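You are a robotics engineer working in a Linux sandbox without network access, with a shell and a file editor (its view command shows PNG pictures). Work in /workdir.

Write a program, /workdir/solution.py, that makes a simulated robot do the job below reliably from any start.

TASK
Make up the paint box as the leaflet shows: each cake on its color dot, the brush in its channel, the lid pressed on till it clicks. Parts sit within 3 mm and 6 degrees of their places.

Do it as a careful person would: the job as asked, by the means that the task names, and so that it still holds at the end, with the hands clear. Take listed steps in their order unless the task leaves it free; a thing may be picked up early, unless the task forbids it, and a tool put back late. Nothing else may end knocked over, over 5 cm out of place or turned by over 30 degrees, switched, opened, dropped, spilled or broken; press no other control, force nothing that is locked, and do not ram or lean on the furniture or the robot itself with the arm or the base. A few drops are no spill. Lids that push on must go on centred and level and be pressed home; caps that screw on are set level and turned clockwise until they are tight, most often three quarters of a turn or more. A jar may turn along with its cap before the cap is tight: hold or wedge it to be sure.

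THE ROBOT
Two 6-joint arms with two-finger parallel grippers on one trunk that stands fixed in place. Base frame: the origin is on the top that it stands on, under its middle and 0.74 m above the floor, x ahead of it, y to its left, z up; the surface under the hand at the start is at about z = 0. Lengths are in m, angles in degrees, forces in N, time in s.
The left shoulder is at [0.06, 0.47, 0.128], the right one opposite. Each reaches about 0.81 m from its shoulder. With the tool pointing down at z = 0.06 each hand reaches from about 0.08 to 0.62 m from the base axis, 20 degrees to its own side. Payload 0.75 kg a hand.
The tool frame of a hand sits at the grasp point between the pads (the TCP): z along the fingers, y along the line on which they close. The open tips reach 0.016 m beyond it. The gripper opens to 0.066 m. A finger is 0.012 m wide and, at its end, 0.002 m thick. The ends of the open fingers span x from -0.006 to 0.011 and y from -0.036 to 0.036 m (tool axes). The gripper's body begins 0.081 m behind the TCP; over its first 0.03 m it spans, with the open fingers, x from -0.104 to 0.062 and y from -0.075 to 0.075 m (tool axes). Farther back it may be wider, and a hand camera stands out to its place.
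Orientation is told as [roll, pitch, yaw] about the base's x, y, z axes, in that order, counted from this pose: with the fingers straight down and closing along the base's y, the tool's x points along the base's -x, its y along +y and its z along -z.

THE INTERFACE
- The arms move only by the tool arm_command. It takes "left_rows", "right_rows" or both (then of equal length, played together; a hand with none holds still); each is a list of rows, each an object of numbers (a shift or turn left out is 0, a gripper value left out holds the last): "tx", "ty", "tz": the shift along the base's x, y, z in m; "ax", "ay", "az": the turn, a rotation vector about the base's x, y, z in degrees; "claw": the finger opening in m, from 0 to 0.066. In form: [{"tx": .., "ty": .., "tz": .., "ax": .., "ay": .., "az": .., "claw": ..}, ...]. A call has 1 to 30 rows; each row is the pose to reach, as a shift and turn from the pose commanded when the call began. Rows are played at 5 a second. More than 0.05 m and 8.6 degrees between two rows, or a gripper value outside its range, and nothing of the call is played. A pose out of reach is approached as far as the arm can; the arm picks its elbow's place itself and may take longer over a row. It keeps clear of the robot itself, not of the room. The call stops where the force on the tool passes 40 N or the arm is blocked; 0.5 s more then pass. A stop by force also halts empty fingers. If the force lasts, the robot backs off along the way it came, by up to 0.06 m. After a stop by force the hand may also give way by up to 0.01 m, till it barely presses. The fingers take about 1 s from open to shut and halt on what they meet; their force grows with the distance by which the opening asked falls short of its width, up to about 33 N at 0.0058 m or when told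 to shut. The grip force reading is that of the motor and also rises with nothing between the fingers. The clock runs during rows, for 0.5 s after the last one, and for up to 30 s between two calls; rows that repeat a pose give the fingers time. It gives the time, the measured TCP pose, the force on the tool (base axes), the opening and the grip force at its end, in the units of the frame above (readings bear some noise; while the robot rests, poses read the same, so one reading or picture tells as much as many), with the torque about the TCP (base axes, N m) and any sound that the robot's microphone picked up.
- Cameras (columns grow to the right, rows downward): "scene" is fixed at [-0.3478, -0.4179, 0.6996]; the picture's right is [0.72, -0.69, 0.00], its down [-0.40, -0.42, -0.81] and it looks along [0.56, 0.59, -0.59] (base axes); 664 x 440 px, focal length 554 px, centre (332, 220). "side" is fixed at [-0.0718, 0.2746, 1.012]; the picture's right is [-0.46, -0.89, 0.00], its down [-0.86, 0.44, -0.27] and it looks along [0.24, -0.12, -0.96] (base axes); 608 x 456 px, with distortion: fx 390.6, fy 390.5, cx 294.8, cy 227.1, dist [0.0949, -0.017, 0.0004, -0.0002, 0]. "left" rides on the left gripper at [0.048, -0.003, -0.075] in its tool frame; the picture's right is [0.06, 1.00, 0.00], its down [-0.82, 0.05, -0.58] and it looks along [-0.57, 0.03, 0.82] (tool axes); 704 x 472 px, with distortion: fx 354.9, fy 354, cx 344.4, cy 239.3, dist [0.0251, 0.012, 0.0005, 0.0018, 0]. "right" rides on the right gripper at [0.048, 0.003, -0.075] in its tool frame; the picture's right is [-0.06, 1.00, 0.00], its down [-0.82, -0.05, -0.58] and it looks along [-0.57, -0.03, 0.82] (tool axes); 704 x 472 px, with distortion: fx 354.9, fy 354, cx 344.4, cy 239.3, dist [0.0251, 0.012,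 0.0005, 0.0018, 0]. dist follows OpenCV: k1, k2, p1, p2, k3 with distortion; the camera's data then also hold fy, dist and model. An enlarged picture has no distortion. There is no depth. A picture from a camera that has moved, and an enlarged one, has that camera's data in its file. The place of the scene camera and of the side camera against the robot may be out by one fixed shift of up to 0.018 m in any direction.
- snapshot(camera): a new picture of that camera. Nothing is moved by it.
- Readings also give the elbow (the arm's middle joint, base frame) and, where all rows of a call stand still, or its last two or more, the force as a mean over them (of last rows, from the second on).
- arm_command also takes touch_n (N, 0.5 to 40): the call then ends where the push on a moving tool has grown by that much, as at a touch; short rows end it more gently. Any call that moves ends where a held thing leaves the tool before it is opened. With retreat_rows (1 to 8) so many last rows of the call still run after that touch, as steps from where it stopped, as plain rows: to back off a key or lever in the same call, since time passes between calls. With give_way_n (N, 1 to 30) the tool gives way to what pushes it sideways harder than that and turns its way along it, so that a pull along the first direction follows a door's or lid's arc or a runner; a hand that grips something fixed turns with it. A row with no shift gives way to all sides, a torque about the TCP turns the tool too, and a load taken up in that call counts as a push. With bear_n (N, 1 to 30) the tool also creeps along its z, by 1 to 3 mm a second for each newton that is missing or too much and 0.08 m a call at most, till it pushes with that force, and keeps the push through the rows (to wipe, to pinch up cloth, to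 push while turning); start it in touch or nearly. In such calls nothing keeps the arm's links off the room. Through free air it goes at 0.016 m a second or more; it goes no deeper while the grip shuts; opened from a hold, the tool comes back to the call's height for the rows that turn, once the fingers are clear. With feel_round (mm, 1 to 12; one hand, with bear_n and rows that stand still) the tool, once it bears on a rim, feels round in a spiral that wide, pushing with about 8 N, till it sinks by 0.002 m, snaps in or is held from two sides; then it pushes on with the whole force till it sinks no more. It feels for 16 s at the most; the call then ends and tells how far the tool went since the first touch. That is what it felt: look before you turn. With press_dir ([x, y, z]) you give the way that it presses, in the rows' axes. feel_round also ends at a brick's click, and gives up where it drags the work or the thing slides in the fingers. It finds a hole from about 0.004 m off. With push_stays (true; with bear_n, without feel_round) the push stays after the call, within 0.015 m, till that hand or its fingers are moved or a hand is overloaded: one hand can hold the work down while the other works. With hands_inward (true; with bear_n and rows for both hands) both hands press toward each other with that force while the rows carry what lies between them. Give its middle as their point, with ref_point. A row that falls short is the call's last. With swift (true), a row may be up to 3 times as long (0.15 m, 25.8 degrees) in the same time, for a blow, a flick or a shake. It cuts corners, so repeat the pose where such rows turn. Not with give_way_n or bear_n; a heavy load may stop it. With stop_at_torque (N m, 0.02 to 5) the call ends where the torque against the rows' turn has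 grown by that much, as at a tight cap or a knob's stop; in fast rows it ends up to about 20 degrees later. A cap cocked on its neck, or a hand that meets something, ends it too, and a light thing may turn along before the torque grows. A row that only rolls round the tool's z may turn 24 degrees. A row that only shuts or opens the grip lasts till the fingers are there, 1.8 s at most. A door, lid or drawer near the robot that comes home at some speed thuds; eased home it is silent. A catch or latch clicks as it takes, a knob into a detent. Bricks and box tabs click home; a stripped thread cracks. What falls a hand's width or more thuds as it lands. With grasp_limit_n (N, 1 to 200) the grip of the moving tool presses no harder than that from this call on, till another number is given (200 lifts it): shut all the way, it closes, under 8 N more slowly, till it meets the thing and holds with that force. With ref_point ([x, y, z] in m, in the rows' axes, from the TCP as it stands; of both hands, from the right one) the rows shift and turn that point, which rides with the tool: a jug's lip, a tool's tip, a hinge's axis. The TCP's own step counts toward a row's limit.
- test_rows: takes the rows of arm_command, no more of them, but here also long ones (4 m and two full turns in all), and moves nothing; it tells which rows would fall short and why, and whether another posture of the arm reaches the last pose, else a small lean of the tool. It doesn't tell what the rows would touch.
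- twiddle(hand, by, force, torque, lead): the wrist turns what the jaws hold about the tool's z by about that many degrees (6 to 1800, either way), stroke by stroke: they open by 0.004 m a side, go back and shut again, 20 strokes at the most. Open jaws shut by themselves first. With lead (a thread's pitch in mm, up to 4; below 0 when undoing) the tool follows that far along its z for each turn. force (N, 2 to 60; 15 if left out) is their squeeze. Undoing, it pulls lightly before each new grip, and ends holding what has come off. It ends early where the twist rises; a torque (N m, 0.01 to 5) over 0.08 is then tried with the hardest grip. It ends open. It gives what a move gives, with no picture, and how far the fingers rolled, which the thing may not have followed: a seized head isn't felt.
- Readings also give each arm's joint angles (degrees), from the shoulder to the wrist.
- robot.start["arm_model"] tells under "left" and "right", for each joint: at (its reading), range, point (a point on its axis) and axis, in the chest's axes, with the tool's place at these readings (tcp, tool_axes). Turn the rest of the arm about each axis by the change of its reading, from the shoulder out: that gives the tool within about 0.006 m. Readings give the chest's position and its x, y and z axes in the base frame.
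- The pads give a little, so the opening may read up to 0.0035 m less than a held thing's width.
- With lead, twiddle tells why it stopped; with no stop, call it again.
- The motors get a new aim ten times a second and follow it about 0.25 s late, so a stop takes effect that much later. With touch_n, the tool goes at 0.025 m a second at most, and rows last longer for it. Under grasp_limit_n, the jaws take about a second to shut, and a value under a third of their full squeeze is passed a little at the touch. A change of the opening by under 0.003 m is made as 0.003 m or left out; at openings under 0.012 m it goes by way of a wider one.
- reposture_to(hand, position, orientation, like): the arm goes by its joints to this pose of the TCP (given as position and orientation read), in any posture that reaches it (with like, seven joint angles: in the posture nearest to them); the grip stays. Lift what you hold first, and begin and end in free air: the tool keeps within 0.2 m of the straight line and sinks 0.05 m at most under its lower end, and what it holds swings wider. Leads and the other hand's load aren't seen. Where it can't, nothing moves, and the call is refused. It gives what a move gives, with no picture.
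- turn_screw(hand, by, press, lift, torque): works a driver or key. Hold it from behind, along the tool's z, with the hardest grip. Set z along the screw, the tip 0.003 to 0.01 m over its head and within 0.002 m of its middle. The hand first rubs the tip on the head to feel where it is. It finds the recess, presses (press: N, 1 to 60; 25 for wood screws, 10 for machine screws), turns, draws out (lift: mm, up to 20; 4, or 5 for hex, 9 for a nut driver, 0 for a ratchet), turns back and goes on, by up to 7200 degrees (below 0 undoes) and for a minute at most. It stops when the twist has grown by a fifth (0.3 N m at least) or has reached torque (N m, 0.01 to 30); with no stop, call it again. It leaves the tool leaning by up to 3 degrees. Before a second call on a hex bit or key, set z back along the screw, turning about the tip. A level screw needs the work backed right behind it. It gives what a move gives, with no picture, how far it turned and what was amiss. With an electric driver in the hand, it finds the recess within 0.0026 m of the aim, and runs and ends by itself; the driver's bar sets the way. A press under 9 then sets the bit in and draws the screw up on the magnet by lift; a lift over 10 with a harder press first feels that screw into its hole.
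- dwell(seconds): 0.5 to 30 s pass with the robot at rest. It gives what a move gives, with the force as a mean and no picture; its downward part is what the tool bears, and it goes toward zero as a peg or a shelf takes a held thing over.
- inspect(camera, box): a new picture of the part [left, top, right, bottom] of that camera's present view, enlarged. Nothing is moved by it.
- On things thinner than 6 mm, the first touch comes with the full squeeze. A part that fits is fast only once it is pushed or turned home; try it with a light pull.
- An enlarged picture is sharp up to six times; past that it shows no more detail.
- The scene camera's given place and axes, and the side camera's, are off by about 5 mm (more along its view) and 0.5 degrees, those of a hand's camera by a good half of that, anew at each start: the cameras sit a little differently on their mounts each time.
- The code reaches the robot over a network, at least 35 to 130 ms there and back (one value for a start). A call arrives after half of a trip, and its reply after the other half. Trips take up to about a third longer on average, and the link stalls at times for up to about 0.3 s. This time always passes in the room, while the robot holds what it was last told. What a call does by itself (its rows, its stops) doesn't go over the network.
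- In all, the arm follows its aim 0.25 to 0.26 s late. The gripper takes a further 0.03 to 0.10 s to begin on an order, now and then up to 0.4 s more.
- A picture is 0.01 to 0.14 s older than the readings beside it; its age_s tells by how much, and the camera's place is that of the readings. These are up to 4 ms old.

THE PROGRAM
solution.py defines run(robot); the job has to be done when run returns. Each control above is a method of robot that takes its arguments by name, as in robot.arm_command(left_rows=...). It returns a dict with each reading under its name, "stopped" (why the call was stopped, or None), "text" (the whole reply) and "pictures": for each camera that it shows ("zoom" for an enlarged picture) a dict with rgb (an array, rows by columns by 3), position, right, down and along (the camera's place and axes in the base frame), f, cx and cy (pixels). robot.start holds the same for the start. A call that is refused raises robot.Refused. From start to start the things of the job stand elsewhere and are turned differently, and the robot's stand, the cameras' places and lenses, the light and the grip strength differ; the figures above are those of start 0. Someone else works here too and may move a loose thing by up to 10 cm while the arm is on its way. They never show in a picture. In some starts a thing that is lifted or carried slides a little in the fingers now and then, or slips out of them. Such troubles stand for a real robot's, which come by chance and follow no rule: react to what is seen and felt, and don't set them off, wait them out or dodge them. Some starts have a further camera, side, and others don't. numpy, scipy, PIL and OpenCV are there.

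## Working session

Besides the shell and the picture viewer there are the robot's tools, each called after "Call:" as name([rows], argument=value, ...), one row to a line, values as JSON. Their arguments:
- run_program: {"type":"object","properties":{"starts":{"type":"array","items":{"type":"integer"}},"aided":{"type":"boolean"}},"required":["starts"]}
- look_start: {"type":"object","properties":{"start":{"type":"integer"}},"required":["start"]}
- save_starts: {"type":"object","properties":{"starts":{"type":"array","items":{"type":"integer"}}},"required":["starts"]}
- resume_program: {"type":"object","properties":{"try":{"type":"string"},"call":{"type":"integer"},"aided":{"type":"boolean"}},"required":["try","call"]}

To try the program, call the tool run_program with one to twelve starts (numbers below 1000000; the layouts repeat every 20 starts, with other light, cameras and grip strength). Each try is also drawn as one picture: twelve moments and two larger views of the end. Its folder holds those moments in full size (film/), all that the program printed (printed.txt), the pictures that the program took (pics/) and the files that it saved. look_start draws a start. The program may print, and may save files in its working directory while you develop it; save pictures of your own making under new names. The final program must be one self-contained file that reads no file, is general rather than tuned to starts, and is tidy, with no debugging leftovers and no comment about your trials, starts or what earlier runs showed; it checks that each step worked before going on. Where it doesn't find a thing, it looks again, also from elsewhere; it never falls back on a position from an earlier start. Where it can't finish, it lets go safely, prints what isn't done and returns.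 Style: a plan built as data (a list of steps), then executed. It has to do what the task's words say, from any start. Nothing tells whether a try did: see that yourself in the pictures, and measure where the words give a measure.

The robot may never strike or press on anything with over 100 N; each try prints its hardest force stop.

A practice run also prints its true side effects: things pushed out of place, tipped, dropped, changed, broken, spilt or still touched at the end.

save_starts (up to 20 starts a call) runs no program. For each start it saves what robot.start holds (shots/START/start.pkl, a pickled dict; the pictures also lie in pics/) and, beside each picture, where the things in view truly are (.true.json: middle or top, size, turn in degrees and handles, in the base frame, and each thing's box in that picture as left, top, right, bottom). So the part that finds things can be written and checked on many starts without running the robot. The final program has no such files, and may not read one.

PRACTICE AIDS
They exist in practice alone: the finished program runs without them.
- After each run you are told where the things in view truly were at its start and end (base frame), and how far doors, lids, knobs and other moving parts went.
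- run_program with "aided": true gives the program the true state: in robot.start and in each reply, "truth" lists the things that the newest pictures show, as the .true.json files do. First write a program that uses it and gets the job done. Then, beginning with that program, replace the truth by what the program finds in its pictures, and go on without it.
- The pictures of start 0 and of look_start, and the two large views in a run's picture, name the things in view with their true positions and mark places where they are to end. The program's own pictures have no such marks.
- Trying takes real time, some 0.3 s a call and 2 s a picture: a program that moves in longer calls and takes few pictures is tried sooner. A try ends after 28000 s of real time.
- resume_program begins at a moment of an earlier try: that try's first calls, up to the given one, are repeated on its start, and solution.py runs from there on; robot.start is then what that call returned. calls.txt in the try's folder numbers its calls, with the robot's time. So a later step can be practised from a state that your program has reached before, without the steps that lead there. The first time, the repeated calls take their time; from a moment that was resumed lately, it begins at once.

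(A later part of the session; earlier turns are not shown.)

```bash
cd /workdir && cat src/c_arm.py src/f_room.py src/k_plan.py
```

```text
# ------------------------------------------------------------------ arms

USED = [0, 1, 3, 4, 5, 6]                               # the six joints among the seven readings
TIP = frame((3.45, 0.0, 16.3))                          # middle between the fingertips, from the TCP
PLAY = np.array([0.19, 1.0, 0.42, 0.09, 0.2, 0.13])     # half of each joint's friction dead band
OFFSET_SPREAD = np.r_[[1.5] * 5, 2.5, [0.15] * 2, [0.4] * 2, [1.2] * 3, [0.3] * 3]
WIDE = 66.0
SWING = 75.6                                            # how far the first joint may turn toward the trunk
REACH = 565.0                                           # from a shoulder, with the fingers pointing down


def fine_step(rates, error):
    """The step of the shoulder's lift and of the wrist that makes good an error in place and in yaw."""
    step = np.zeros(6)
    step[[1, 3, 4, 5]] = np.linalg.solve(rates[np.ix_((0, 1, 2, 5), (1, 3, 4, 5))], np.take(error, (0, 1, 2, 5)))
    return step


class Arm:
    """One arm: calibrated kinematics, and moves that make up for the joints' friction.

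    Poses are those of the tip frame: the tool's axes, set between the ends of the fingers.
    """

    def __init__(self, robot, name):
        self.robot, self.name = robot, name
        self.side = 1 if name == "left" else -1
        start = robot.start
        model = start["arm_model"][name]
        chest = frame(np.array(start["chest position"]) * 1000, np.array(start["chest axes"]).T)
        self.rest = np.array(model["at"])[USED]
        lowest, highest = np.array(model["range"])[USED].T
        self.lowest = np.maximum(lowest, (-180, -180, 25, -180, 8, -180))
        self.highest = np.r_[SWING + 6, highest[1:]]    # poses are planned with a margin to these
        self.pivots = carry(chest, np.array(model["point"])[USED] * 1000)
        self.axes = unit(np.array(model["axis"])[USED] @ chest[:3, :3].T)
        tool_axes = turn(turn_vector(chest[:3, :3] @ np.array(model["tool_axes"]).T))
        self.home = frame(carry(chest, np.array(model["tcp"]) * 1000), tool_axes)
        picture = start["pictures"][name]
        self.lens = picture["f"], np.array([picture["cx"], picture["cy"]])
        self.frame_size = np.array(picture["rgb"].shape[1::-1])
        self.mount = inv(self.home @ TIP) @ camera_pose(picture)        # the camera in the tip frame
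        self.balance = np.ones(3)                       # the gains that undo the camera's colour cast
        self.offsets = np.zeros(len(OFFSET_SPREAD))     # joint zeros, sag, and the hand's seat
        self.base = np.eye(4)
        self.joints = self.rest.copy()
        self.aim = self.rest.copy()                     # the joint angles that were last asked for
        self.lead = np.zeros(6)                         # aim less reading, midway in the dead band
        self.opening = self.claw = WIDE
        self.reply = start
        self.clicked = False                            # set by a click heard during a move

    # -- kinematics

    def chain(self, joints):
        """The TCP by the nominal model, with the joints' axes and pivots."""
        rotation, shift, axes, pivots = np.eye(3), np.zeros(3), [], []
        for axis, pivot, change in zip(self.axes, self.pivots, joints - self.rest):
            axes.append(rotation @ axis)
            pivots.append(rotation @ pivot + shift)
            rotation = rotation @ turn(axis * change)
            shift = pivots[-1] - rotation @ pivot
        return frame(shift, rotation) @ self.home, np.array(axes), np.array(pivots)

    def tip_at(self, joints, offsets=None):
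        """Where the fingertips truly are at these joint readings."""
        offsets = self.offsets if offsets is None else offsets
        tcp, axes, pivots = self.chain(joints)
        masses = np.array([pivots[1] + pivots[2], pivots[2] + pivots[4], pivots[4] + tcp[:3, 3]]) / 2
        levers = np.array([masses[min(j - 1, 2):].sum(0) - (3 - min(j - 1, 2)) * pivots[j]
                           for j in range(1, 5)])
        loads = 0.0075 * (axes[1:5, 1] * levers[:, 0] - axes[1:5, 0] * levers[:, 1])
        bent = joints + offsets[:6] + np.r_[0, offsets[6:10] * loads, 0]
        return self.base @ self.chain(bent)[0] @ TIP @ nudge(offsets[10:])

    def rates(self, joints, point=None):
        """Shift of a point of the hand, and turn, for one degree of each joint."""
        tcp, axes, pivots = self.chain(joints)
        point = tcp[:3, 3] if point is None else point
        return np.r_[np.radians(np.cross(axes, point - pivots).T), axes.T]

    def true_rates(self, point=(0, 0, 0)):
        """The same by the calibrated model, at the present posture, for a point in the tip frame."""
        now = self.tip @ frame(point)
        return np.array([gap(self.tip_at(self.joints + step) @ frame(point), now) for step in np.eye(6) / 10]).T * 10

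    def joints_for(self, goal, seed, model=None):
        """Joint readings that bring the tip (or `model`) to the goal; None if there are none."""
        joints = np.array(seed, float)
        for _ in range(40):
            now = (model or self.tip_at)(joints)
            error = gap(goal, now)
            if np.abs(error).max() < 0.005:
                return joints
            step = np.linalg.lstsq(self.rates(joints, now[:3, 3]), error, rcond=1e-5)[0]
            joints += step / max(1.0, np.abs(step).max() / 20)
        return None

    def posture(self, goal, margin=7):
        """The elbow-up posture for a tip pose, if it lies within the joints' ranges by a margin."""
        bearing = heading(goal[:3, 3] - self.pivots[0]) - heading(self.home[:3, 3] - self.pivots[0])
        seed = np.array([self.rest[0] + bearing * self.axes[0, 2], 15, 90, 0, 75, 0])
        error = gap(goal, self.chain(seed)[0])
        seed[5] = error[5] * np.sign(self.axes[5, 2])
        joints = self.joints_for(goal, seed)
        if joints is None:
            return None
        joints[5] = (joints[5] + 180) % 360 - 180
        return joints if ((joints > self.lowest + margin) & (joints < self.highest - margin)).all() else None

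    def within_swing(self, joints):
        """The same place of the tip with the first joint kept to its swing; the hand leans instead."""
        if joints[0] <= SWING:
            return joints
        goal, joints = self.tip_at(joints), np.r_[SWING, joints[1:]]
        for _ in range(3):
            joints += fine_step(self.rates(joints, goal[:3, 3]), gap(goal, self.tip_at(joints)))
        return joints

    def reaches(self, pose, extra=0.0):
        return norm((pose[:3, 3] - self.pivots[0])[:2]) < REACH + extra

    @property
    def tip(self):
        return self.tip_at(self.joints)

    # -- readings

    def read(self):
        """Take in the last reply; its reading of the TCP is finer than those of the joints."""
        told = {key: self.reply[f"{self.name}_{key}"]
                for key in ("position", "orientation", "joint angles", "gripper_width")}
        roll, pitch, yaw = told["orientation"]
        tcp = frame(np.array(told["position"]) * 1000, turn(Z * yaw) @ turn(Y * pitch) @ turn(X * roll) @ DOWN)
        rough = np.array(told["joint angles"])[USED]
        fine = self.joints_for(tcp, rough, lambda joints: self.chain(joints)[0])
        self.joints = rough if fine is None else fine
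        self.opening = told["gripper_width"] * 1000

    def look(self, points=None, margin=0.0):
        """A picture, enlarged to the given points and so many mm round them."""
        low, high = np.zeros(2), self.frame_size.astype(float)
        if points is not None:
            local = carry(inv(self.tip @ self.mount), np.atleast_2d(points))
            depth = np.maximum(local[:, 2:], 20)
            pixels = local[:, :2] / depth * self.lens[0] + self.lens[1]
            rim = margin * self.lens[0] / depth
            first, last = (pixels - rim).min(0), (pixels + rim).max(0)
            span = self.frame_size * np.clip(((last - first) / self.frame_size).max(), 0.18, 1)
            low = np.clip((first + last - span) / 2, 0, self.frame_size - span)
            high = low + span
        box = [int(round(value)) for value in (*low, *high)]
        picture = self.robot.inspect(camera=self.name, box=box)["pictures"]["zoom"]
        tip = self.tip
        return View(picture, self.joints.copy(), tip @ self.mount, tip, self.opening, self.balance)

    # -- moves

    def play(self, aims, claw=None, **options):
        """Play rows given as joint aims.  Returns why they were cut short, if they were."""
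        if claw is not None:
            self.claw = float(np.clip(claw, 0, WIDE))
        steps = []
        for last, aim in zip([self.aim, *aims], aims):
            stride = gap(self.chain(aim)[0], self.chain(last)[0])
            count = max(1, math.ceil(norm(stride[:3]) / 46), math.ceil(norm(stride[3:]) / 8.2))
            steps += [last + (aim - last) * (k + 1) / count for k in range(count)]
        for first in range(0, len(steps), 21):
            part = steps[first:first + 21]
            self.reply = self.robot.arm_command(**{self.name + "_rows": self.rows(part)}, **options)
            self.read()
            self.clicked |= bool(re.search(r"heard:.*(snap|click)", self.reply["text"]))
            cut = self.reply["stopped"] or ("out of reach" in self.reply["text"] and "out of reach")
            if cut:
                self.aim = self.joints + self.lead * ("now the measured one" not in self.reply["text"])
                return cut
            self.aim = part[-1].copy()
        return None

    def rows(self, aims):
        """Joint aims as rows of a command; their turns may pass half a circle."""
        origin, rows, spin = self.chain(self.aim)[0], [], np.zeros(3)
        for aim in aims:
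            step = gap(self.chain(aim)[0], origin)
            spin = min(step[3:], step[3:] - 360 * unit(step[3:]), key=lambda each: norm(each - spin))
            values = *(step[:3] / 1000), *spin, self.claw / 1000
            rows.append(dict(zip(("tx", "ty", "tz", "ax", "ay", "az", "claw"), map(float, values))))
        return rows

    def permits(self, path, skip=0):
        """Whether the robot would follow a joint path, bar its first rows, without meeting itself."""
        aims = [joints + self.lead for joints in path[::-1][::len(path) // 29 + 1][::-1]]
        try:
            text = self.robot.test_rows(**{self.name + "_rows": self.rows(aims)})["text"]
        except self.robot.Refused:
            return False
        short = re.search(r"fall short: row ([\d, ]+)", text)
        return "short" not in text or bool(short) and max(map(int, re.findall(r"\d+", short[1]))) <= skip

    def allows(self, *goals):
        """Whether the arm can take these tip poses, with some room to its own base."""
        nearer = [moved(goal, 8 * unit((self.pivots[0] - goal[:3, 3]) * (1, 1, 0))) for goal in goals]
        path = [self.posture(goal) for goal in goals]
        if any(joints is None for joints in path):
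            return False
        path += [joints for joints in map(self.posture, nearer) if joints is not None]
        return self.permits([*np.linspace(self.joints, path[0], 6)[1:-1], *path], skip=4)

    def steer(self, path, hold=1, touching=False, **options):
        """Take the joints along a path: each aim leads by the dead band, and rests in its middle."""
        aims, last, ways = [], self.joints, np.zeros(6)
        for joints in path:
            ways = np.where(np.abs(joints - last) > 1e-3, np.sign(joints - last), ways)
            aims.append(np.where(ways == 0, self.aim, joints + self.lead + ways * PLAY))
            last = joints
        cut = self.play([*aims, *[aims[-1]] * hold, aims[-1] - ways * PLAY], **options)
        if not cut and not touching:
            self.lead = np.where(ways == 0, self.lead, self.aim - self.joints)
        return cut

    def route(self, goals, pace):
        """Joint path along straight lines through tip poses; the wrist turns the way that is open."""
        path, pose, joints = [], self.tip, self.joints
        for goal in goals:
            end = self.posture(goal, 1.5)
            if end is None:
                raise Trouble(f"the {self.name} hand can't reach {goal[:3, 3].round()}")
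            step = gap(goal, pose)
            count = math.ceil(max(norm(step[:3]) / pace, norm(step[3:]) / 6, 1,
                                  np.abs(end - joints).max() / 6.5))
            first = joints
            for share in np.arange(1, count + 1) / count:
                between = first + (end - first) * share
                target = frame(pose[:3, 3] + step[:3] * share, self.tip_at(between)[:3, :3])
                joints = self.joints_for(target, between)
                joints = between if joints is None else joints
                path.append(self.within_swing(joints))
            pose = goal
        return path

    def go(self, *goals, pace=28.0, hold=1, **options):
        """Move through tip poses, to within a few mm."""
        stopped = self.steer(self.route(goals, pace), hold=hold, **options)
        if stopped:
            raise Trouble(f"the {self.name} hand was stopped: {stopped}")

    def inch(self, goal, point=(0, 0, 0), sink=True, touching=False, rows=2):
        """A short move that takes `point` of the hand to its place at the goal, or just over it.

        Friction makes the large joints unfit for small steps to and fro, so the shoulder
        only ever lowers the hand and the wrist does the rest.
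        """
        tip, rates = self.tip, self.true_rates(point)
        error = np.r_[carry(goal, point) - carry(tip, point), gap(goal, tip)[3:]]
        step = fine_step(rates, error)
        if not sink or step[1] * rates[2, 1] > -0.3:
            step[1], step[3:] = 0, np.linalg.solve(rates[(0, 1, 5), 3:], error[[0, 1, 5]])
        step[np.abs(step) < 0.05] = 0
        if self.steer([self.joints + step * (k + 1) / rows for k in range(rows)], touching=touching):
            raise Trouble(f"the {self.name} hand met something: {self.reply['stopped']}")

    def above(self, goal, height):
        """The pose over a goal from which inching down ends with the goal's lean."""
        joints = self.posture(goal, 0)
        if joints is None:
            return moved(goal, Z * height)
        rates = self.rates(joints, goal[:3, 3])
        return moved(goal, Z * height, rates[3:] @ fine_step(rates, np.r_[Z * height, 0, 0, 0]))

    def off(self, goal, point=(0, 0, 0)):
        """Where `point` of the hand is, counted from its place at the goal."""
        return carry(self.tip, point) - carry(goal, point)

    def settle(self, goal, within, point=(0, 0, 0), tries=3):
        """Bring `point` of the hand over its place at the goal."""
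        for _ in range(tries):
            if norm(self.off(goal, point)[:2]) > within:
                self.inch(goal, point, sink=False, rows=1)

    def lower(self, goal, point=(0, 0, 0), within=1.0):
        """Come straight down to a tip pose, in steps that get shorter."""
        for _ in range(5):
            height = self.off(goal, point)[2]
            if height < 1.1:
                break
            self.inch(moved(goal, Z * (0.3 * height if height > 5 else 0.2)), point, touching=height < 5)
            if self.off(goal, point)[2] > 2:
                self.settle(goal, 1.5 * within, point, 1)

    def grip(self, opening, **options):
        self.play([self.aim] * 3, claw=opening, **options)
        return self.opening


# ------------------------------------------------------------------ keeping clear

BOARD_HALF = np.array([110.0, 300.0, BOARD / 2])


def hand_points(opening):
    """Points on the hand's outside, in the tip frame."""
    fingers = [(x, side * (opening / 2 + y), -up)
               for up in (0, 4, 8, 13, 20, 28, 38, 50, 62, 75) for side in (-1, 1)
               for x in (-5 - 0.33 * up, 0, 5 + 0.2 * up) for y in (0.09 * up, 1.5 + 0.45 * up)]
    body = itertools.product((-107, -50, 0, 59), (-75, 0, 75), (-97, -127))
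    camera = itertools.product((30, 62), (-22, 22), (-84,))
    wrist = itertools.product((-45, 45), (-45, 45), (-170, -220))
    return np.array([*fingers, *body, *camera, *wrist], float)


def clearances(tips, opening, boxes, load=None):
    """The least room that the hand has from each box at some poses; its upper parts get a wider berth."""
    points = hand_points(opening)
    points = points if load is None else np.vstack([points, load])
    berth = np.tile(0.06 * np.clip(-points[:, 2], 0, 100), len(tips))
    points = np.vstack([carry(tip, points) for tip in tips])
    return np.array([(box_distance(points, *box) - berth).min() for box in boxes])


def clearance(tips, opening, boxes):
    return clearances(tips, opening, boxes).min()


def backed(pose, distance):
    """A tip pose drawn back along the fingers."""
    return pose @ frame((0, 0, -distance))


def lean_of(tip):
    return angle(-tip[:3, 2], Z)


def gate(arm, pose, height, room):
    """A pose above this one, drawn away from the leaflet, the trunk and the shoulder by up to `room`."""
    place = np.array([np.clip(pose[0, 3], 130 + room, 460 - room), pose[1, 3], height])
    outward = (place - arm.pivots[0]) * (1, 1, 0)
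    return frame(place + unit(outward) * (np.clip(norm(outward), 190 + room, 640 - room) - norm(outward)), pose[:3, :3])


def travel(arm, goal, boxes, load=None, **options):
    """Go to a pose by the first of several routes that keeps clear of the room and of the robot."""
    start, routes = arm.tip, []
    at_ends = clearances([start, goal], arm.opening, boxes, load) - 2
    wanted = np.minimum(at_ends, np.clip(at_ends.min(), 0, 9))
    for rise, room in ((0, 0), (25, 0), (40, 70), (70, 100), (110, 120), (160, 130)):
        gates = [gate(arm, pose, max(start[2, 3], goal[2, 3]) + rise, room) for pose in (start, goal)]
        stops = [pose for pose in gates if rise and arm.posture(pose) is not None] + [goal]
        path = arm.route(stops, 20)
        spare = (clearances([arm.tip_at(joints) for joints in path], arm.opening, boxes, load) - wanted).min()
        if spare > -4 and arm.permits(path):
            routes.append((spare, stops))
            if spare >= 0:
                break
    if not routes:
        raise Trouble(f"the {arm.name} hand has no clear way to {goal[:3, 3].round()}")
    arm.go(*max(routes, key=lambda route: route[0])[1], **options)


def best_pose(arm, choices, opening, boxes, depths=(0,), room=3.0, onward=lambda pose: ()):
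    """The cheapest of some (cost, tip pose) that the arm can take, and go onward from.

    Lack of room, at the pose and drawn back by the `depths`, counts as a cost too.
    """
    best = (math.inf, None)
    for cost, pose in sorted(choices, key=lambda choice: choice[0]):
        if cost >= best[0]:
            break
        tips = [backed(pose, depth) for depth in depths]
        width = opening(pose) if callable(opening) else opening
        cost += max(room - clearance(tips, width, boxes), 0) ** 2
        if cost < best[0] and arm.allows(*tips[::-1], *onward(pose)):
            best = cost, pose
    if best[1] is None:
        raise Trouble(f"the {arm.name} hand can't get there")
    return best[1]


def cake_grasps(cake):
    """Ways to take a cake, with their costs.  Best is by its ends, square to its top."""
    for axis, sign in itertools.product(range(3), (-1, 1)):
        closing = cake[:3, axis] * sign
        slope = math.degrees(math.asin(np.clip(closing[2], -1, 1)))
        if abs(slope) > 50:
            continue
        level = unit(closing * (1, 1, 0))
        skews = [skew for skew in (0, -8, 8, -16, 16, -24, 24) if abs(skew) * CAKE_HALF[axis] < 260]
        for skew, roll in itertools.product(skews, range(-45, 46, 5)):
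            tip = hand_pose(cake[:3, 3], heading(level) - 90, np.cross(level, Z) * (slope + skew))
            tip = tip @ frame(rotation=turn(Y * roll))
            up = cake[:3, np.abs(cake[2, :3] * (np.arange(3) != axis)).argmax()]
            up = up * np.sign(up[2])
            askew = angle(-tip[:3, 2], cake[:3, 2] * np.sign(cake[2, 2]))
            if axis == 0 and askew < 18:
                cost = (askew / 8) ** 2 / 2
            else:
                cost = 4.0 + (askew / 40) ** 2 + 6 * (axis == 2)
            cost += (skew / 9) ** 2 + (lean_of(tip) / 28) ** 2
            half, corner = np.abs(up @ cake[:3, :3]) @ CAKE_HALF, 4 * abs(up @ tip[:3, 0])
            yield cost, moved(tip, up * max(6 - half + corner, -0.5))
            if half > 7:                                # a standing cake can also be taken by its top
                yield cost + 2, moved(tip, up * (half - 7 + corner))


def layings(spot, grip):
    """Ways to lay a held cake on a spot, with their costs.

    Let go at a tilt, it falls flat.  Held by its two faces, it can only be stood on its side.
    """
    flips = (90, 270) if abs(grip[1, 2]) > 0.9 else (0, 180)
    for flip, yaw, roll in itertools.product(flips, (0, 180), range(-60, 61, 5)):
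        flat = spot @ frame(rotation=turn(Z * yaw) @ turn(X * flip)) @ inv(grip)
        tip = moved(flat, spin=flat[:3, 1] * roll)
        cake = tip @ grip
        tip[:3, 3] += spot[:3, 3] + Z * (depth_below(cake) - CAKE_HALF[2]) - cake[:3, 3]
        if lean_of(tip) < 52:
            yield (roll / 22) ** 2 + (lean_of(tip) / 30) ** 2 + 0.1 * tip[0, 0], tip


# ------------------------------------------------------------------ recovering

def put_back(bench):
    """Lay the held brush or lid where it was taken from."""
    arm, (name, grip) = bench.active, bench.held
    tip = bench.parts[name] @ inv(grip)
    travel(arm, moved(tip, Z * 30), bench.boxes(name))
    arm.go(moved(tip, Z * 15))
    arm.lower(tip)
    let_go(bench, 9)


def put_down_here(bench):
    """Lower the held part till it touches, and let go."""
    arm = bench.active
    with contextlib.suppress(Trouble):
        arm.go(moved(arm.tip, Z * (BOARD + 4 - arm.tip[2, 3])), pace=8, touch_n=5)
    let_go(bench, 9)


def rise(arm):
    """Lift the hand out of whatever it is near."""
    for way in (Z, -arm.tip[:3, 2]):
        with contextlib.suppress(Trouble):
            if arm.tip[2, 3] < CARRY - 8:
                arm.go(moved(arm.tip, way * (CARRY - arm.tip[2, 3])), pace=14)


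def recover(bench):
    """After trouble, get the fingers empty and clear of the work, and see where the case is."""
    arm = bench.active
    if bench.held and arm.grip(arm.claw) > 5:
        rise(arm)
        with contextlib.suppress(Trouble):
            (set_down if bench.held[0] in COLOURS else put_back)(bench)
    if bench.held and arm.grip(arm.claw) > 5:
        put_down_here(bench)
    if bench.held:
        name, grip = bench.held
        fallen = arm.tip @ grip
        bench.note(name, frame((*fallen[:2, 3], BOARD + CAKE_HALF[2]), turn(Z * heading(fallen[:3, 0]))))
        bench.held = None
    for arm in bench.arms.values():
        rise(arm)
    if len(bench.open_views) == len(bench.arms):
        bench.find_case()


def withdraw(bench):
    """Take both hands well clear of the box."""
    for arm in bench.arms.values():
        bench.park(arm)


# ------------------------------------------------------------------ the plan

Step = collections.namedtuple("Step", "what action arguments tries needed")

# The cakes go in from both ends toward the middle.  One that fails is tried again when all are checked.
PLAN = [
    Step("calibrate the left arm", Bench.calibrate, ["left"], 3, True),
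    Step("look over the left half", Bench.survey, ["left"], 2, False),
    Step("calibrate the right arm", Bench.calibrate, ["right"], 3, True),
    Step("look over the right half", Bench.survey, ["right"], 2, False),
    Step("find the brush", Bench.find_part, ["brush"], 1, False),
    Step("find the lid", Bench.find_part, ["lid"], 1, False),
    *[Step(f"put the {colour} cake on its dot", place_cake, [colour], 4, False)
      for colour in COLOURS[:4] + COLOURS[:3:-1]],
    Step("have every cake on its dot", check_cakes, [], 5, True),
    *[Step("lay the brush in its channel", place_brush, [], 6, True),
      Step("have every cake on its dot", check_cakes, [], 5, True)] * 2,
    Step("press the lid on till it clicks", close_lid, [], 8, True),
    Step("take the hands clear", withdraw, [], 3, True),
]


def attempt(bench, step, troubles):
    """Carry out a step, recovering and trying again after trouble.  Returns whether it was done."""
    for _ in range(step.tries):
        try:
            step.action(bench, *step.arguments)
            return True
        except troubles as trouble:
            print(f"Trying to {step.what}: {trouble}")
            say("TROUBLE", step.what, trouble)
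        with contextlib.suppress(*troubles):
            recover(bench)
    return False


def run(robot):
    bench = Bench(robot)
    troubles = (Trouble, robot.Refused, ValueError, cv2.error)
    for number, step in enumerate(PLAN):
        if not attempt(bench, step, troubles) and step.needed:
            with contextlib.suppress(*troubles):
                withdraw(bench)
            print("Not done:", "; ".join(dict.fromkeys(left.what for left in PLAN[number:-1] or [step])))
            return
    print("Done: the cakes and the brush are in, and the lid has clicked shut.")
```

```bash
cd /workdir && cat src/i_brush.py src/j_lid.py src/a_geo.py; cat t16.py; cat dev.py; cat ed.py
```

```text
# ------------------------------------------------------------------ placing the brush

BRUSH_SEAT = frame((CHANNEL, 0.6, FLOOR + BRUSH_HALF[2]))
BRUSH_LINE = along(-Y * BRUSH_HALF, Y * BRUSH_HALF, 12)
FINGER_ENDS = np.array([*itertools.product((-5, 5), (-8.5, 8.5), [0])])     # as they let go of the brush


def refit(bench, name, views):
    """Fit the brush or the lid to fresh views, starting from its known pose."""
    pose, share = track(views, EDGES[name], bench.parts[name], [2, 2, 1, 1, 0.5, 1], (4, 2, 1, 0.6), 5)
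    say("  refit", name, gap(pose, bench.parts[name]), share)
    if share < 0.55:
        raise Trouble(f"the {name} wasn't at its place any more")
    bench.parts[name] = pose
    return pose


def check_long_grip(bench):
    """See how the held brush or lid sits between the fingers; it can slide and swing along them."""
    arm, (name, grip) = bench.active, bench.held
    view, best = arm.look(), (None, 0.0)
    for shift, swing in itertools.product((0, -6, 6), (0, -4, 4, -8, 8)):
        guess = view.tip @ moved(grip, X * shift, Y * swing)
        best = best_fit([best, track([view], EDGES[name], guess, [0.4, 3, 2, 2, 0.3, 0.5], (4, 2, 1, 0.6), 5)])
        if best[1] > 0.8:
            break
    say("  grip", name, gap(inv(view.tip) @ best[0], grip), best[1], arm.opening)
    if best[1] < 0.5:
        raise Trouble(f"the {name} isn't seen between the fingers")
    bench.held = name, inv(view.tip) @ best[0]
    return view


def pick_long(bench, name, grasps, targets, width, spare):
    """Take the brush or the lid by the best (cost, grasp in its frame) that also reaches the targets."""
    def squared(grasp):
        grip = inv(grasp)
        return moved(grip, -Y * grip[1, 3], spin_onto(grip[:3, 0], Y * np.sign(grip[1, 0])))

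    def onward(tip):
        return [target @ inv(squared(inv(part) @ tip)) for target in targets]

    first, part = bench.find_part(name), bench.parts[name]
    boxes = bench.boxes(name)
    choices = [(cost, part @ grasp) for cost, grasp in grasps if clearance([part @ grasp], width, boxes) > -2]
    for arm in bench.by_nearness((part + bench.case)[:3, 3] / 2):
        with contextlib.suppress(Trouble):
            tip = best_pose(bench.use(arm), choices, width + spare, boxes, (0, 15, 38), 2.5, onward)
            break
    else:
        raise Trouble(f"neither hand can bring the {name} to the case")
    grasp = inv(part) @ tip
    view = bench.view_from(arm, backed(tip, 38))
    refit(bench, name, [view])
    part = refit(bench, name, [first, view])
    bench.held = name, squared(inv(part) @ take(bench, name, part @ grasp, width, spare))
    arm.go(moved(arm.tip, Z * 12), moved(arm.tip, Z * max(CARRY - arm.tip[2, 3], 20)), pace=14, hold=2)
    check_long_grip(bench)


def place_brush(bench):
    """Lower the brush between the edges of its channel and let it drop in."""
    def set_pose(height):
        """The brush so far over the rim, rolled so that the fingers lean away from the cakes."""
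        return bench.case @ moved(BRUSH_SEAT, (-1.5, 0, RIM - FLOOR + height), Y * -18)

    def over(height):
        """The tip pose for that, raised till the fingers can open without wedging between wall and cakes."""
        lowest = carry(inv(bench.case) @ set_pose(0) @ inv(bench.held[1]), FINGER_ENDS)[:, 2].min()
        return set_pose(height + max(RIM + 1.5 - lowest, 0)) @ inv(bench.held[1])

    if brush_is_in(bench):
        return
    grasps = [(0.5 * (yaw < 0) + ((y + 20) / 25) ** 2 + (roll / 15) ** 2 + (pitch / 15) ** 2,
               hand_pose((0, y, 0), yaw, X * pitch + Y * roll) @ frame(Z * 3))
              for yaw in (90, -90) for y in (-20, 0, 20) for roll in (0, 8, 15, -15) for pitch in (0, 12, -12, 24, -24)]
    pick_long(bench, "brush", grasps, [set_pose(0), set_pose(32)], 2 * BRUSH_HALF[0], 14)
    arm = bench.active
    travel(arm, over(32), bench.boxes("brush"), carry(bench.held[1], BRUSH_LINE))
    arm.go(arm.above(over(0), 17), hold=2)
    view = check_long_grip(bench)
    bench.follow_case(view, [(view.tip @ bench.held[1], BRUSH_HALF)])
    say("  hover", gap(over(17), arm.tip))
    arm.settle(over(0), 1.2)
    arm.lower(over(0), within=0.8)
    arm.settle(over(0), 0.9)
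    say("  over", gap(over(0), arm.tip))
    let_go(bench, 4.5)
    say("  opened", arm.opening, arm.claw)
    arm.go(backed(arm.tip, 14), pace=14)
    arm.go(moved(arm.tip, Z * 22))
    if not brush_is_in(bench):
        raise Trouble("the brush doesn't lie in its channel")


def brush_is_in(bench):
    """Whether the brush is seen from above to lie in its channel."""
    def plain_edges(view, pose):
        return Edges([brush_edges(view, pose).rows])

    view = bench.in_case(bench.find_case())
    pose, share = track([view], plain_edges, BRUSH_SEAT, [2, 3, 0.01, 0.01, 0.01, 1], (4, 2, 1), 5)
    off = gap(pose, BRUSH_SEAT)
    say("BRUSH", off, share)
    if share > 0.6:
        bench.parts["brush"] = bench.case @ pose
    return share > 0.6 and norm(off[:2]) < 3 and abs(off[5]) < 1.5


# ------------------------------------------------------------------ closing the lid

LID_SEAT = frame((0, 0, 20.5))
LID_PROUD = 1.2         # how much higher it lies till it is pressed home
LID_INSIDE = WALL_HALF + 0.8
LID_TILT = (4.0, 1.0)   # as it goes on: about its length and about its width
OUTSET = 2.2            # of its low corner from the case's walls


def put_lid(bench):
    """Dip one corner of the lid over the case's corner, slide it against the walls and let go."""
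    def dipped(outset, height):
        """The tip pose with the lid's low corner so far outside the case's corner and over its rim."""
        corner = np.r_[toward * (WALL_HALF + outset), RIM + height]
        return bench.case @ frame(corner, tilt) @ frame(-low) @ inv(bench.held[1])

    def state():
        """The low corner's two outsets and its height."""
        corner = carry(inv(bench.case) @ arm.tip @ bench.held[1], low)
        return np.r_[toward * corner[:2] - WALL_HALF, corner[2] - RIM]

    bench.find_case()
    grasps = [((pitch / 15) ** 2 + 0.1 * (yaw > 0), hand_pose((0, 0, -10), yaw, X * pitch))
              for yaw, pitch in itertools.product((90, -90), (0, 10, -10, 20, -20, 30, -30))]
    seat = bench.case @ LID_SEAT
    pick_long(bench, "lid", grasps, [seat, moved(seat, Z * 35)], 2 * LID_HALF[0], 8)
    arm = bench.active
    toward = np.array([-1, arm.side])
    low = np.r_[toward * LID_INSIDE, -2 * LID_HALF[2]]
    tilt = turn(Y * toward[0] * LID_TILT[0]) @ turn(X * -toward[1] * LID_TILT[1])
    travel(arm, dipped(OUTSET, 30), bench.boxes("lid"), carry(bench.held[1] @ TO_LID_MIDDLE, SIGNS * LID_HALF), pace=16)
    arm.go(arm.above(dipped(OUTSET, -4), 19), hold=2)
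    bench.follow_case(check_long_grip(bench))
    point = carry(bench.held[1], low * (1, 0, 1))
    say("  hover", state())
    arm.settle(dipped(OUTSET, 0), 1.0, point)
    arm.inch(dipped(OUTSET, 4), point)
    arm.settle(dipped(OUTSET, 0), 0.8, point)
    say("  near", state())
    arm.clicked = False
    for depth in (3.6, 4.2, 5.5):
        arm.inch(dipped(OUTSET, -depth), point, touching=True, rows=3)
        say("  dipped", state(), arm.reply[arm.name + "_wrist_force"])
        if state()[2] < -2.4:
            break
    slide(arm, dipped, lambda: state()[:2], point, 0.0)
    bench.shut = arm.clicked
    let_go(bench, 9)
    arm.go(backed(arm.tip, 14), backed(arm.tip, 35), pace=14)


def check_lid(bench):
    """See from above that the lid lies level and centred on the case."""
    view = bench.find_case()
    guess = bench.case @ moved(LID_SEAT, Z * LID_PROUD)
    lid, share = track([view], lid_edges, guess, [3, 3, 3, 1, 4, 1], (4, 2, 1, 0.6), 4)
    off = gap(inv(bench.case) @ lid, LID_SEAT)
    say("LID", off, share)
    if share > 0.6:
        bench.parts["lid"] = lid
    if share <= 0.6 or (np.abs(off - np.r_[Z * LID_PROUD / 2, 0, 0, 0]) > (1.5, 1.5, 2.2, 0.7, 2.5, 0.8)).any():
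        raise Trouble("the lid doesn't lie level on the case")


def press_lid(bench, y):
    """Press on the lid with the open fingers, harder by steps, till it clicks."""
    spot = bench.case @ LID_SEAT @ frame(Y * y)
    arm = bench.use(bench.by_nearness(spot[:3, 3])[0])
    tip = spot @ hand_pose((0, 0, 0), -90 * arm.side)
    travel(arm, moved(tip, Z * 30), bench.boxes(), claw=36)
    arm.clicked = False
    arm.go(arm.above(tip, 14))
    arm.lower(moved(tip, Z * 4.5))
    say("  press", y, gap(tip, arm.tip))
    for force in (10, 18, 24, 30):
        if arm.clicked or arm.play([arm.aim] * 10, bear_n=force):
            break
        say("  pressed", force, gap(tip, arm.tip), arm.reply[arm.name + "_wrist_force"])
    bench.shut = arm.clicked
    arm.aim = arm.joints + arm.lead
    arm.go(moved(arm.tip, Z * 45))


def close_lid(bench):
    """Put the lid on, and press it in the middle and if need be at its ends."""
    if not bench.shut:
        put_lid(bench)
    check_lid(bench)
    for y in (0, 90, -90):
        if not bench.shut:
            press_lid(bench, y)
            check_lid(bench)
    if not bench.shut:
        raise Trouble("the lid didn't click")


"""Make up the paint box: cakes on their dots, brush in its channel, lid pressed on.

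Each arm first calibrates itself on the case with its hand camera.  Every grasp and
every placement is then aimed by fitting the known shapes of the parts to fresh
pictures, and is checked before the next one.  Lengths are in mm, angles in degrees.
"""
import collections
import contextlib
import copy
import itertools
import math
import re

import cv2
import numpy as np

# ------------------------------------------------------------------ geometry

X, Y, Z = np.eye(3)
DOWN = np.diag([-1.0, 1.0, -1.0])
SIGNS = np.array(list(itertools.product((-1.0, 1.0), repeat=3)))
inv = np.linalg.inv
norm = np.linalg.norm


class Trouble(Exception):
    """A step didn't work out; the message says what was seen or felt."""


def turn(vector):
    """Rotation matrix of a rotation vector."""
    return cv2.Rodrigues(np.radians(np.asarray(vector, float)))[0]


def turn_vector(rotation):
    return np.degrees(cv2.Rodrigues(np.ascontiguousarray(rotation))[0].ravel())


def frame(position=(0, 0, 0), rotation=np.eye(3)):
    pose = np.eye(4)
    pose[:3, :3], pose[:3, 3] = rotation, position
    return pose


def nudge(six):
    return frame(six[:3], turn(six[3:]))


def moved(pose, shift=(0, 0, 0), spin=(0, 0, 0)):
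    """The pose shifted, and turned about its own origin, in the outer frame's axes."""
    return frame(pose[:3, 3] + shift, turn(spin) @ pose[:3, :3])


def gap(goal, pose):
    """The shift and the turn that take the pose to the goal."""
    return np.r_[goal[:3, 3] - pose[:3, 3], turn_vector(goal[:3, :3] @ pose[:3, :3].T)]


def carry(pose, points):
    return np.asarray(points) @ pose[:3, :3].T + pose[:3, 3]


def unit(vectors):
    return vectors / np.maximum(norm(vectors, axis=-1, keepdims=True), 1e-9)


def angle(a, b):
    return math.degrees(math.acos(np.clip(unit(a) @ unit(b), -1, 1)))


def spin_onto(a, b):
    """The least turn that takes one direction to another."""
    return unit(np.cross(a, b)) * angle(a, b)


def heading(vector):
    return math.degrees(math.atan2(vector[1], vector[0]))


def along(start, end, count):
    """Points spread evenly over a segment."""
    share = (np.arange(count)[:, None] + 0.5) / count
    return np.asarray(start, float) * (1 - share) + np.asarray(end, float) * share


def box_distance(points, pose, half):
    """Distance from each point to a box; below 0 inside it."""
    beyond = np.abs(carry(inv(pose), points)) - half
    return norm(np.maximum(beyond, 0), axis=-1) + np.minimum(beyond.max(-1), 0)


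def hidden(points, eye, pose, half):
    """Which points a box hides from the eye."""
    local = inv(pose)
    start = carry(local, points)
    way = carry(local, eye) - start
    way[np.abs(way) < 1e-9] = 1e-9
    a, b = (-np.asarray(half) - start) / way, (np.asarray(half) - start) / way
    enter, leave = np.minimum(a, b).max(1), np.maximum(a, b).min(1)
    return (enter < leave) & (leave > 0)


def solve(misfit, start, spread, scale=1.0, rounds=4):
    """Robust least squares; the unknowns are expected within `spread` of zero."""
    x = np.array(start, float)
    firmness = 1 / np.asarray(spread, float) ** 2
    for _ in range(rounds):
        errors = misfit(x)
        slopes = np.array([misfit(x + step) - errors for step in np.eye(len(x)) * 0.01]).T * 100
        weighted = slopes.T / (1 + (errors / scale) ** 2)
        x -= np.linalg.solve(weighted @ slopes + np.diag(firmness), weighted @ errors + firmness * x)
    return x


exec(open('ds.py').read())
d,arms=load('runs/035_start134')
st=d['log'][79]['state']
b=Bench.__new__(Bench); b.arms=arms; b.case,b.board,b.parts=st['case'],st['board'],st['parts']; b.cakes={}; b.filled={}; b.held=None; b.in_the_way=[]
for a in arms.values(): a.permits=lambda *x,**k:True
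arm=arms['left']
print('rows x, cols y', list(range(-120,121,40)))
for x in (100,130,160,180,200):
    row=[]
    for y in range(-120,121,40):
        place=np.array([x,y,6.5]); 
        V=[viewing(place, 75, yaw, lean) for yaw in range(-150, 181, 30) for lean in ((0, 0, 0), Y * -15, Y * -25, Y * 15, X * 15, X * -15)]
        v=sum(arm.posture(p) is not None for p in V[::3])
        ok=0
        for yaw in (0,45,90,135):
            cake=frame(place,turn(Z*yaw))
            ok+=any(arm.posture(g) is not None and arm.posture(backed(g,38)) is not None for c,g in sorted(cake_grasps(cake),key=lambda e:e[0])[::4])
        row.append('%3.0f:%s v%2d g%d'%(heading(place-arm.pivots[0]),'R' if arm.reaches(frame(place)) else '-',v,ok))
    print(x,' | '.join(row),flush=True)
import pickle,time,traceback,base64
np.set_printoptions(precision=2,suppress=True,linewidth=200)
LOG=[]; TAG=['']; LINES=[]; SPY=[None]; MOVES=[]
def fmt(a):
    if isinstance(a,(float,np.floating)): return '%.2f'%a
    if isinstance(a,(np.ndarray,list,tuple)) and len(a) and not isinstance(a[0],str): return '['+' '.join('%.2f'%x for x in np.ravel(a))+']'
    return str(a)
def say(*a,quiet=False):
    LINES.append('%4d|%3d '%(SPY[0].n,len(LOG)-1)+' '.join(fmt(x) for x in a))
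class Spy:
    def __init__(s,robot): s.r=robot; s.start=robot.start; s.Refused=robot.Refused; s.n=0; s.truth=robot.start.get('truth'); SPY[0]=s; s.time=0
    def __getattr__(s,name):
        def f(**kw):
            s.n+=1; r=getattr(s.r,name)(**kw)
            if 'truth' in r: s.truth=r['truth']
            s.time=r.get('time',s.time)
            if name in('arm_command','test_rows','dwell'):
                extra=[l for l in r['text'].split('\n') if not l.startswith(('time','left_','right_','chest','left joints','right joints','every row is in'))]
                if extra: say('   [%s]'%name,' | '.join(extra)[:260 if name!='test_rows' else 110])
            if name=='inspect': s.pic={k:v for k,v in r['pictures']['zoom'].items() if k!='rgb'}
            return r
        return f
_look=Arm.look
def look(self,*a,**k):
    v=_look(self,*a,**k); v.n=self.robot.n
    LOG.append(dict(n=self.robot.n,h=self.name,tag=TAG[0],pic=self.robot.pic,joints=v.joints,eye=v.eye,tip=v.tip,opening=v.opening,balance=self.balance,truth=self.robot.truth,state=STATE[0]())); return v
STATE=[lambda:None]
Arm.look=look
_steer=Arm.steer
def steer(self,path,**k):
    m=dict(h=self.name,q0=self.joints.copy(),aim0=self.aim.copy(),lead0=self.lead.copy(),path=np.array(path),k=k,tip0=self.tip)
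    r=_steer(self,path,**k)
    MOVES.append(dict(m,n=self.robot.n,q1=self.joints.copy(),aim1=self.aim.copy(),cut=r,tip1=self.tip,want=self.tip_at(path[-1]),force=self.reply[self.name+'_wrist_force'])); return r
Arm.steer=steer
def dump(robot,b):
    st={k:v for k,v in robot.start.items()}
    st['pictures']={c:{**p,'rgb':np.zeros((p['rgb'].shape[0],p['rgb'].shape[1],0),np.uint8)} for c,p in st['pictures'].items()}
    pickle.dump(dict(start=st,log=LOG,cal=cal_of(b),moves=MOVES,saved=SAVED),open('log.pkl','wb'))
    say('END time',robot.time)
    open('log.txt','w').write('\n'.join(LINES)+'\n')
SAVED={}
def save(b):
    SAVED[SPY[0].n]=pickle.dumps(dict(arms={n:{k:v for k,v in a.__dict__.items() if k not in('robot','reply')} for n,a in b.arms.items()},
        active=b.active and b.active.name,rest={k:v for k,v in b.__dict__.items() if k not in('arms','active','sightings','open_views')}))
    say('SAVED')
def restore(robot,blob):
    d=pickle.loads(base64.b64decode(blob)); b=Bench.__new__(Bench); b.__dict__.update(d['rest']); b.sightings={}; b.arms={}
    for n,v in d['arms'].items():
        a=Arm.__new__(Arm); a.__dict__.update(v); a.robot=robot; a.reply=robot.start; b.arms[n]=a
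    b.active=b.arms.get(d['active']); return b
def watch(b):
    STATE[0]=lambda:dict(case=b.case,board=b.board,parts=dict(b.parts),held=b.held,cakes=dict(b.cakes),filled=dict(b.filled))
def cal_of(b): return {a.name:(a.mount,a.offsets,b.case,a.base) for a in b.arms.values()}
def sub(path,old,new,count=1):
    s=open(path).read(); assert s.count(old)>=1,(path,old[:60]); open(path,'w').write(s.replace(old,new) if count==0 else s.replace(old,new,count))
def between(path,a,b,new):
    s=open(path).read(); i=s.index(a); j=s.index(b,i) if b else len(s); open(path,'w').write(s[:i]+new+s[j:])
GEO,VIEW,ARM,CASE,CAKE,LONG,ROOM,BENCH,HC,HB,HL,PLAN=['src/'+n+'.py' for n in 'a_geo b_view c_arm d_case e_cakes ee_long f_room g_bench h_cakes i_brush j_lid k_plan'.split()]
```

```bash
cd /workdir && cat t15.py; ls runs/039_start202; cat runs/039_start202/printed.txt; head -5 runs/039_start202/calls.txt | cut -c1-400; grep -n -i "stop" runs/039_start202/calls.txt | cut -c1-300 | head
```

```text
exec(open('ds.py').read())
import re
R=[];D=[]
for run in sorted(glob.glob('runs/030_*')+glob.glob('runs/03[578]_*')):
    d=pickle.load(open(run+'/log.pkl','rb'))
    for m in d['moves']:
        if 'hold' in m['k'] or m['cut']: continue
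        ask=m['tip0'][2,3]-m['want'][2,3]
        if ask>3.5 and not m['k'].get('touching'): R.append((ask,m['tip1'][2,3]-m['want'][2,3],run,m['n']))
    D+=[float(l.split()[-1][:-1]) for l in open(run+'/log.txt') if '  down [' in l]
A=np.array([r[:2] for r in R]); print(len(A),'short pct',np.percentile(A[:,1],(0,1,50,95,99,99.9,100)))
print(sorted(R,key=lambda r:-r[1])[:5])
print('set down end',len(D),np.percentile(D,(0,50,95,100)))
calls.txt
film
film.png
pics
printed.txt
solution.py
Trying to put the brown cake on its dot: the left hand met something: stopped in row 4 (left hand): the force on the tool passed its limit at 40 N (the readings are from after the stop); the commanded pose is now the measured one
Trying to put the teal cake on its dot: the teal cake wasn't at its place any more
Trying to put the teal cake on its dot: the teal cake wasn't at its place any more
Trying to put the teal cake on its dot: the teal cake wasn't at its place any more
Trying to put the teal cake on its dot: the teal cake wasn't at its place any more
Trying to have every cake on its dot: the teal cake wasn't at its place any more
Trying to have every cake on its dot: the teal cake wasn't at its place any more
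Trying to have every cake on its dot: the teal cake wasn't at its place any more
Trying to have every cake on its dot: the teal cake wasn't at its place any more
Trying to have every cake on its dot: the teal cake wasn't at its place any more
Not done: have every cake on its dot; lay the brush in its channel; press the lid on till it clicks
1 3.0 s arm_command
2 5.1 s arm_command
3 5.2 s inspect
4 7.5 s arm_command
5 7.7 s inspect
```

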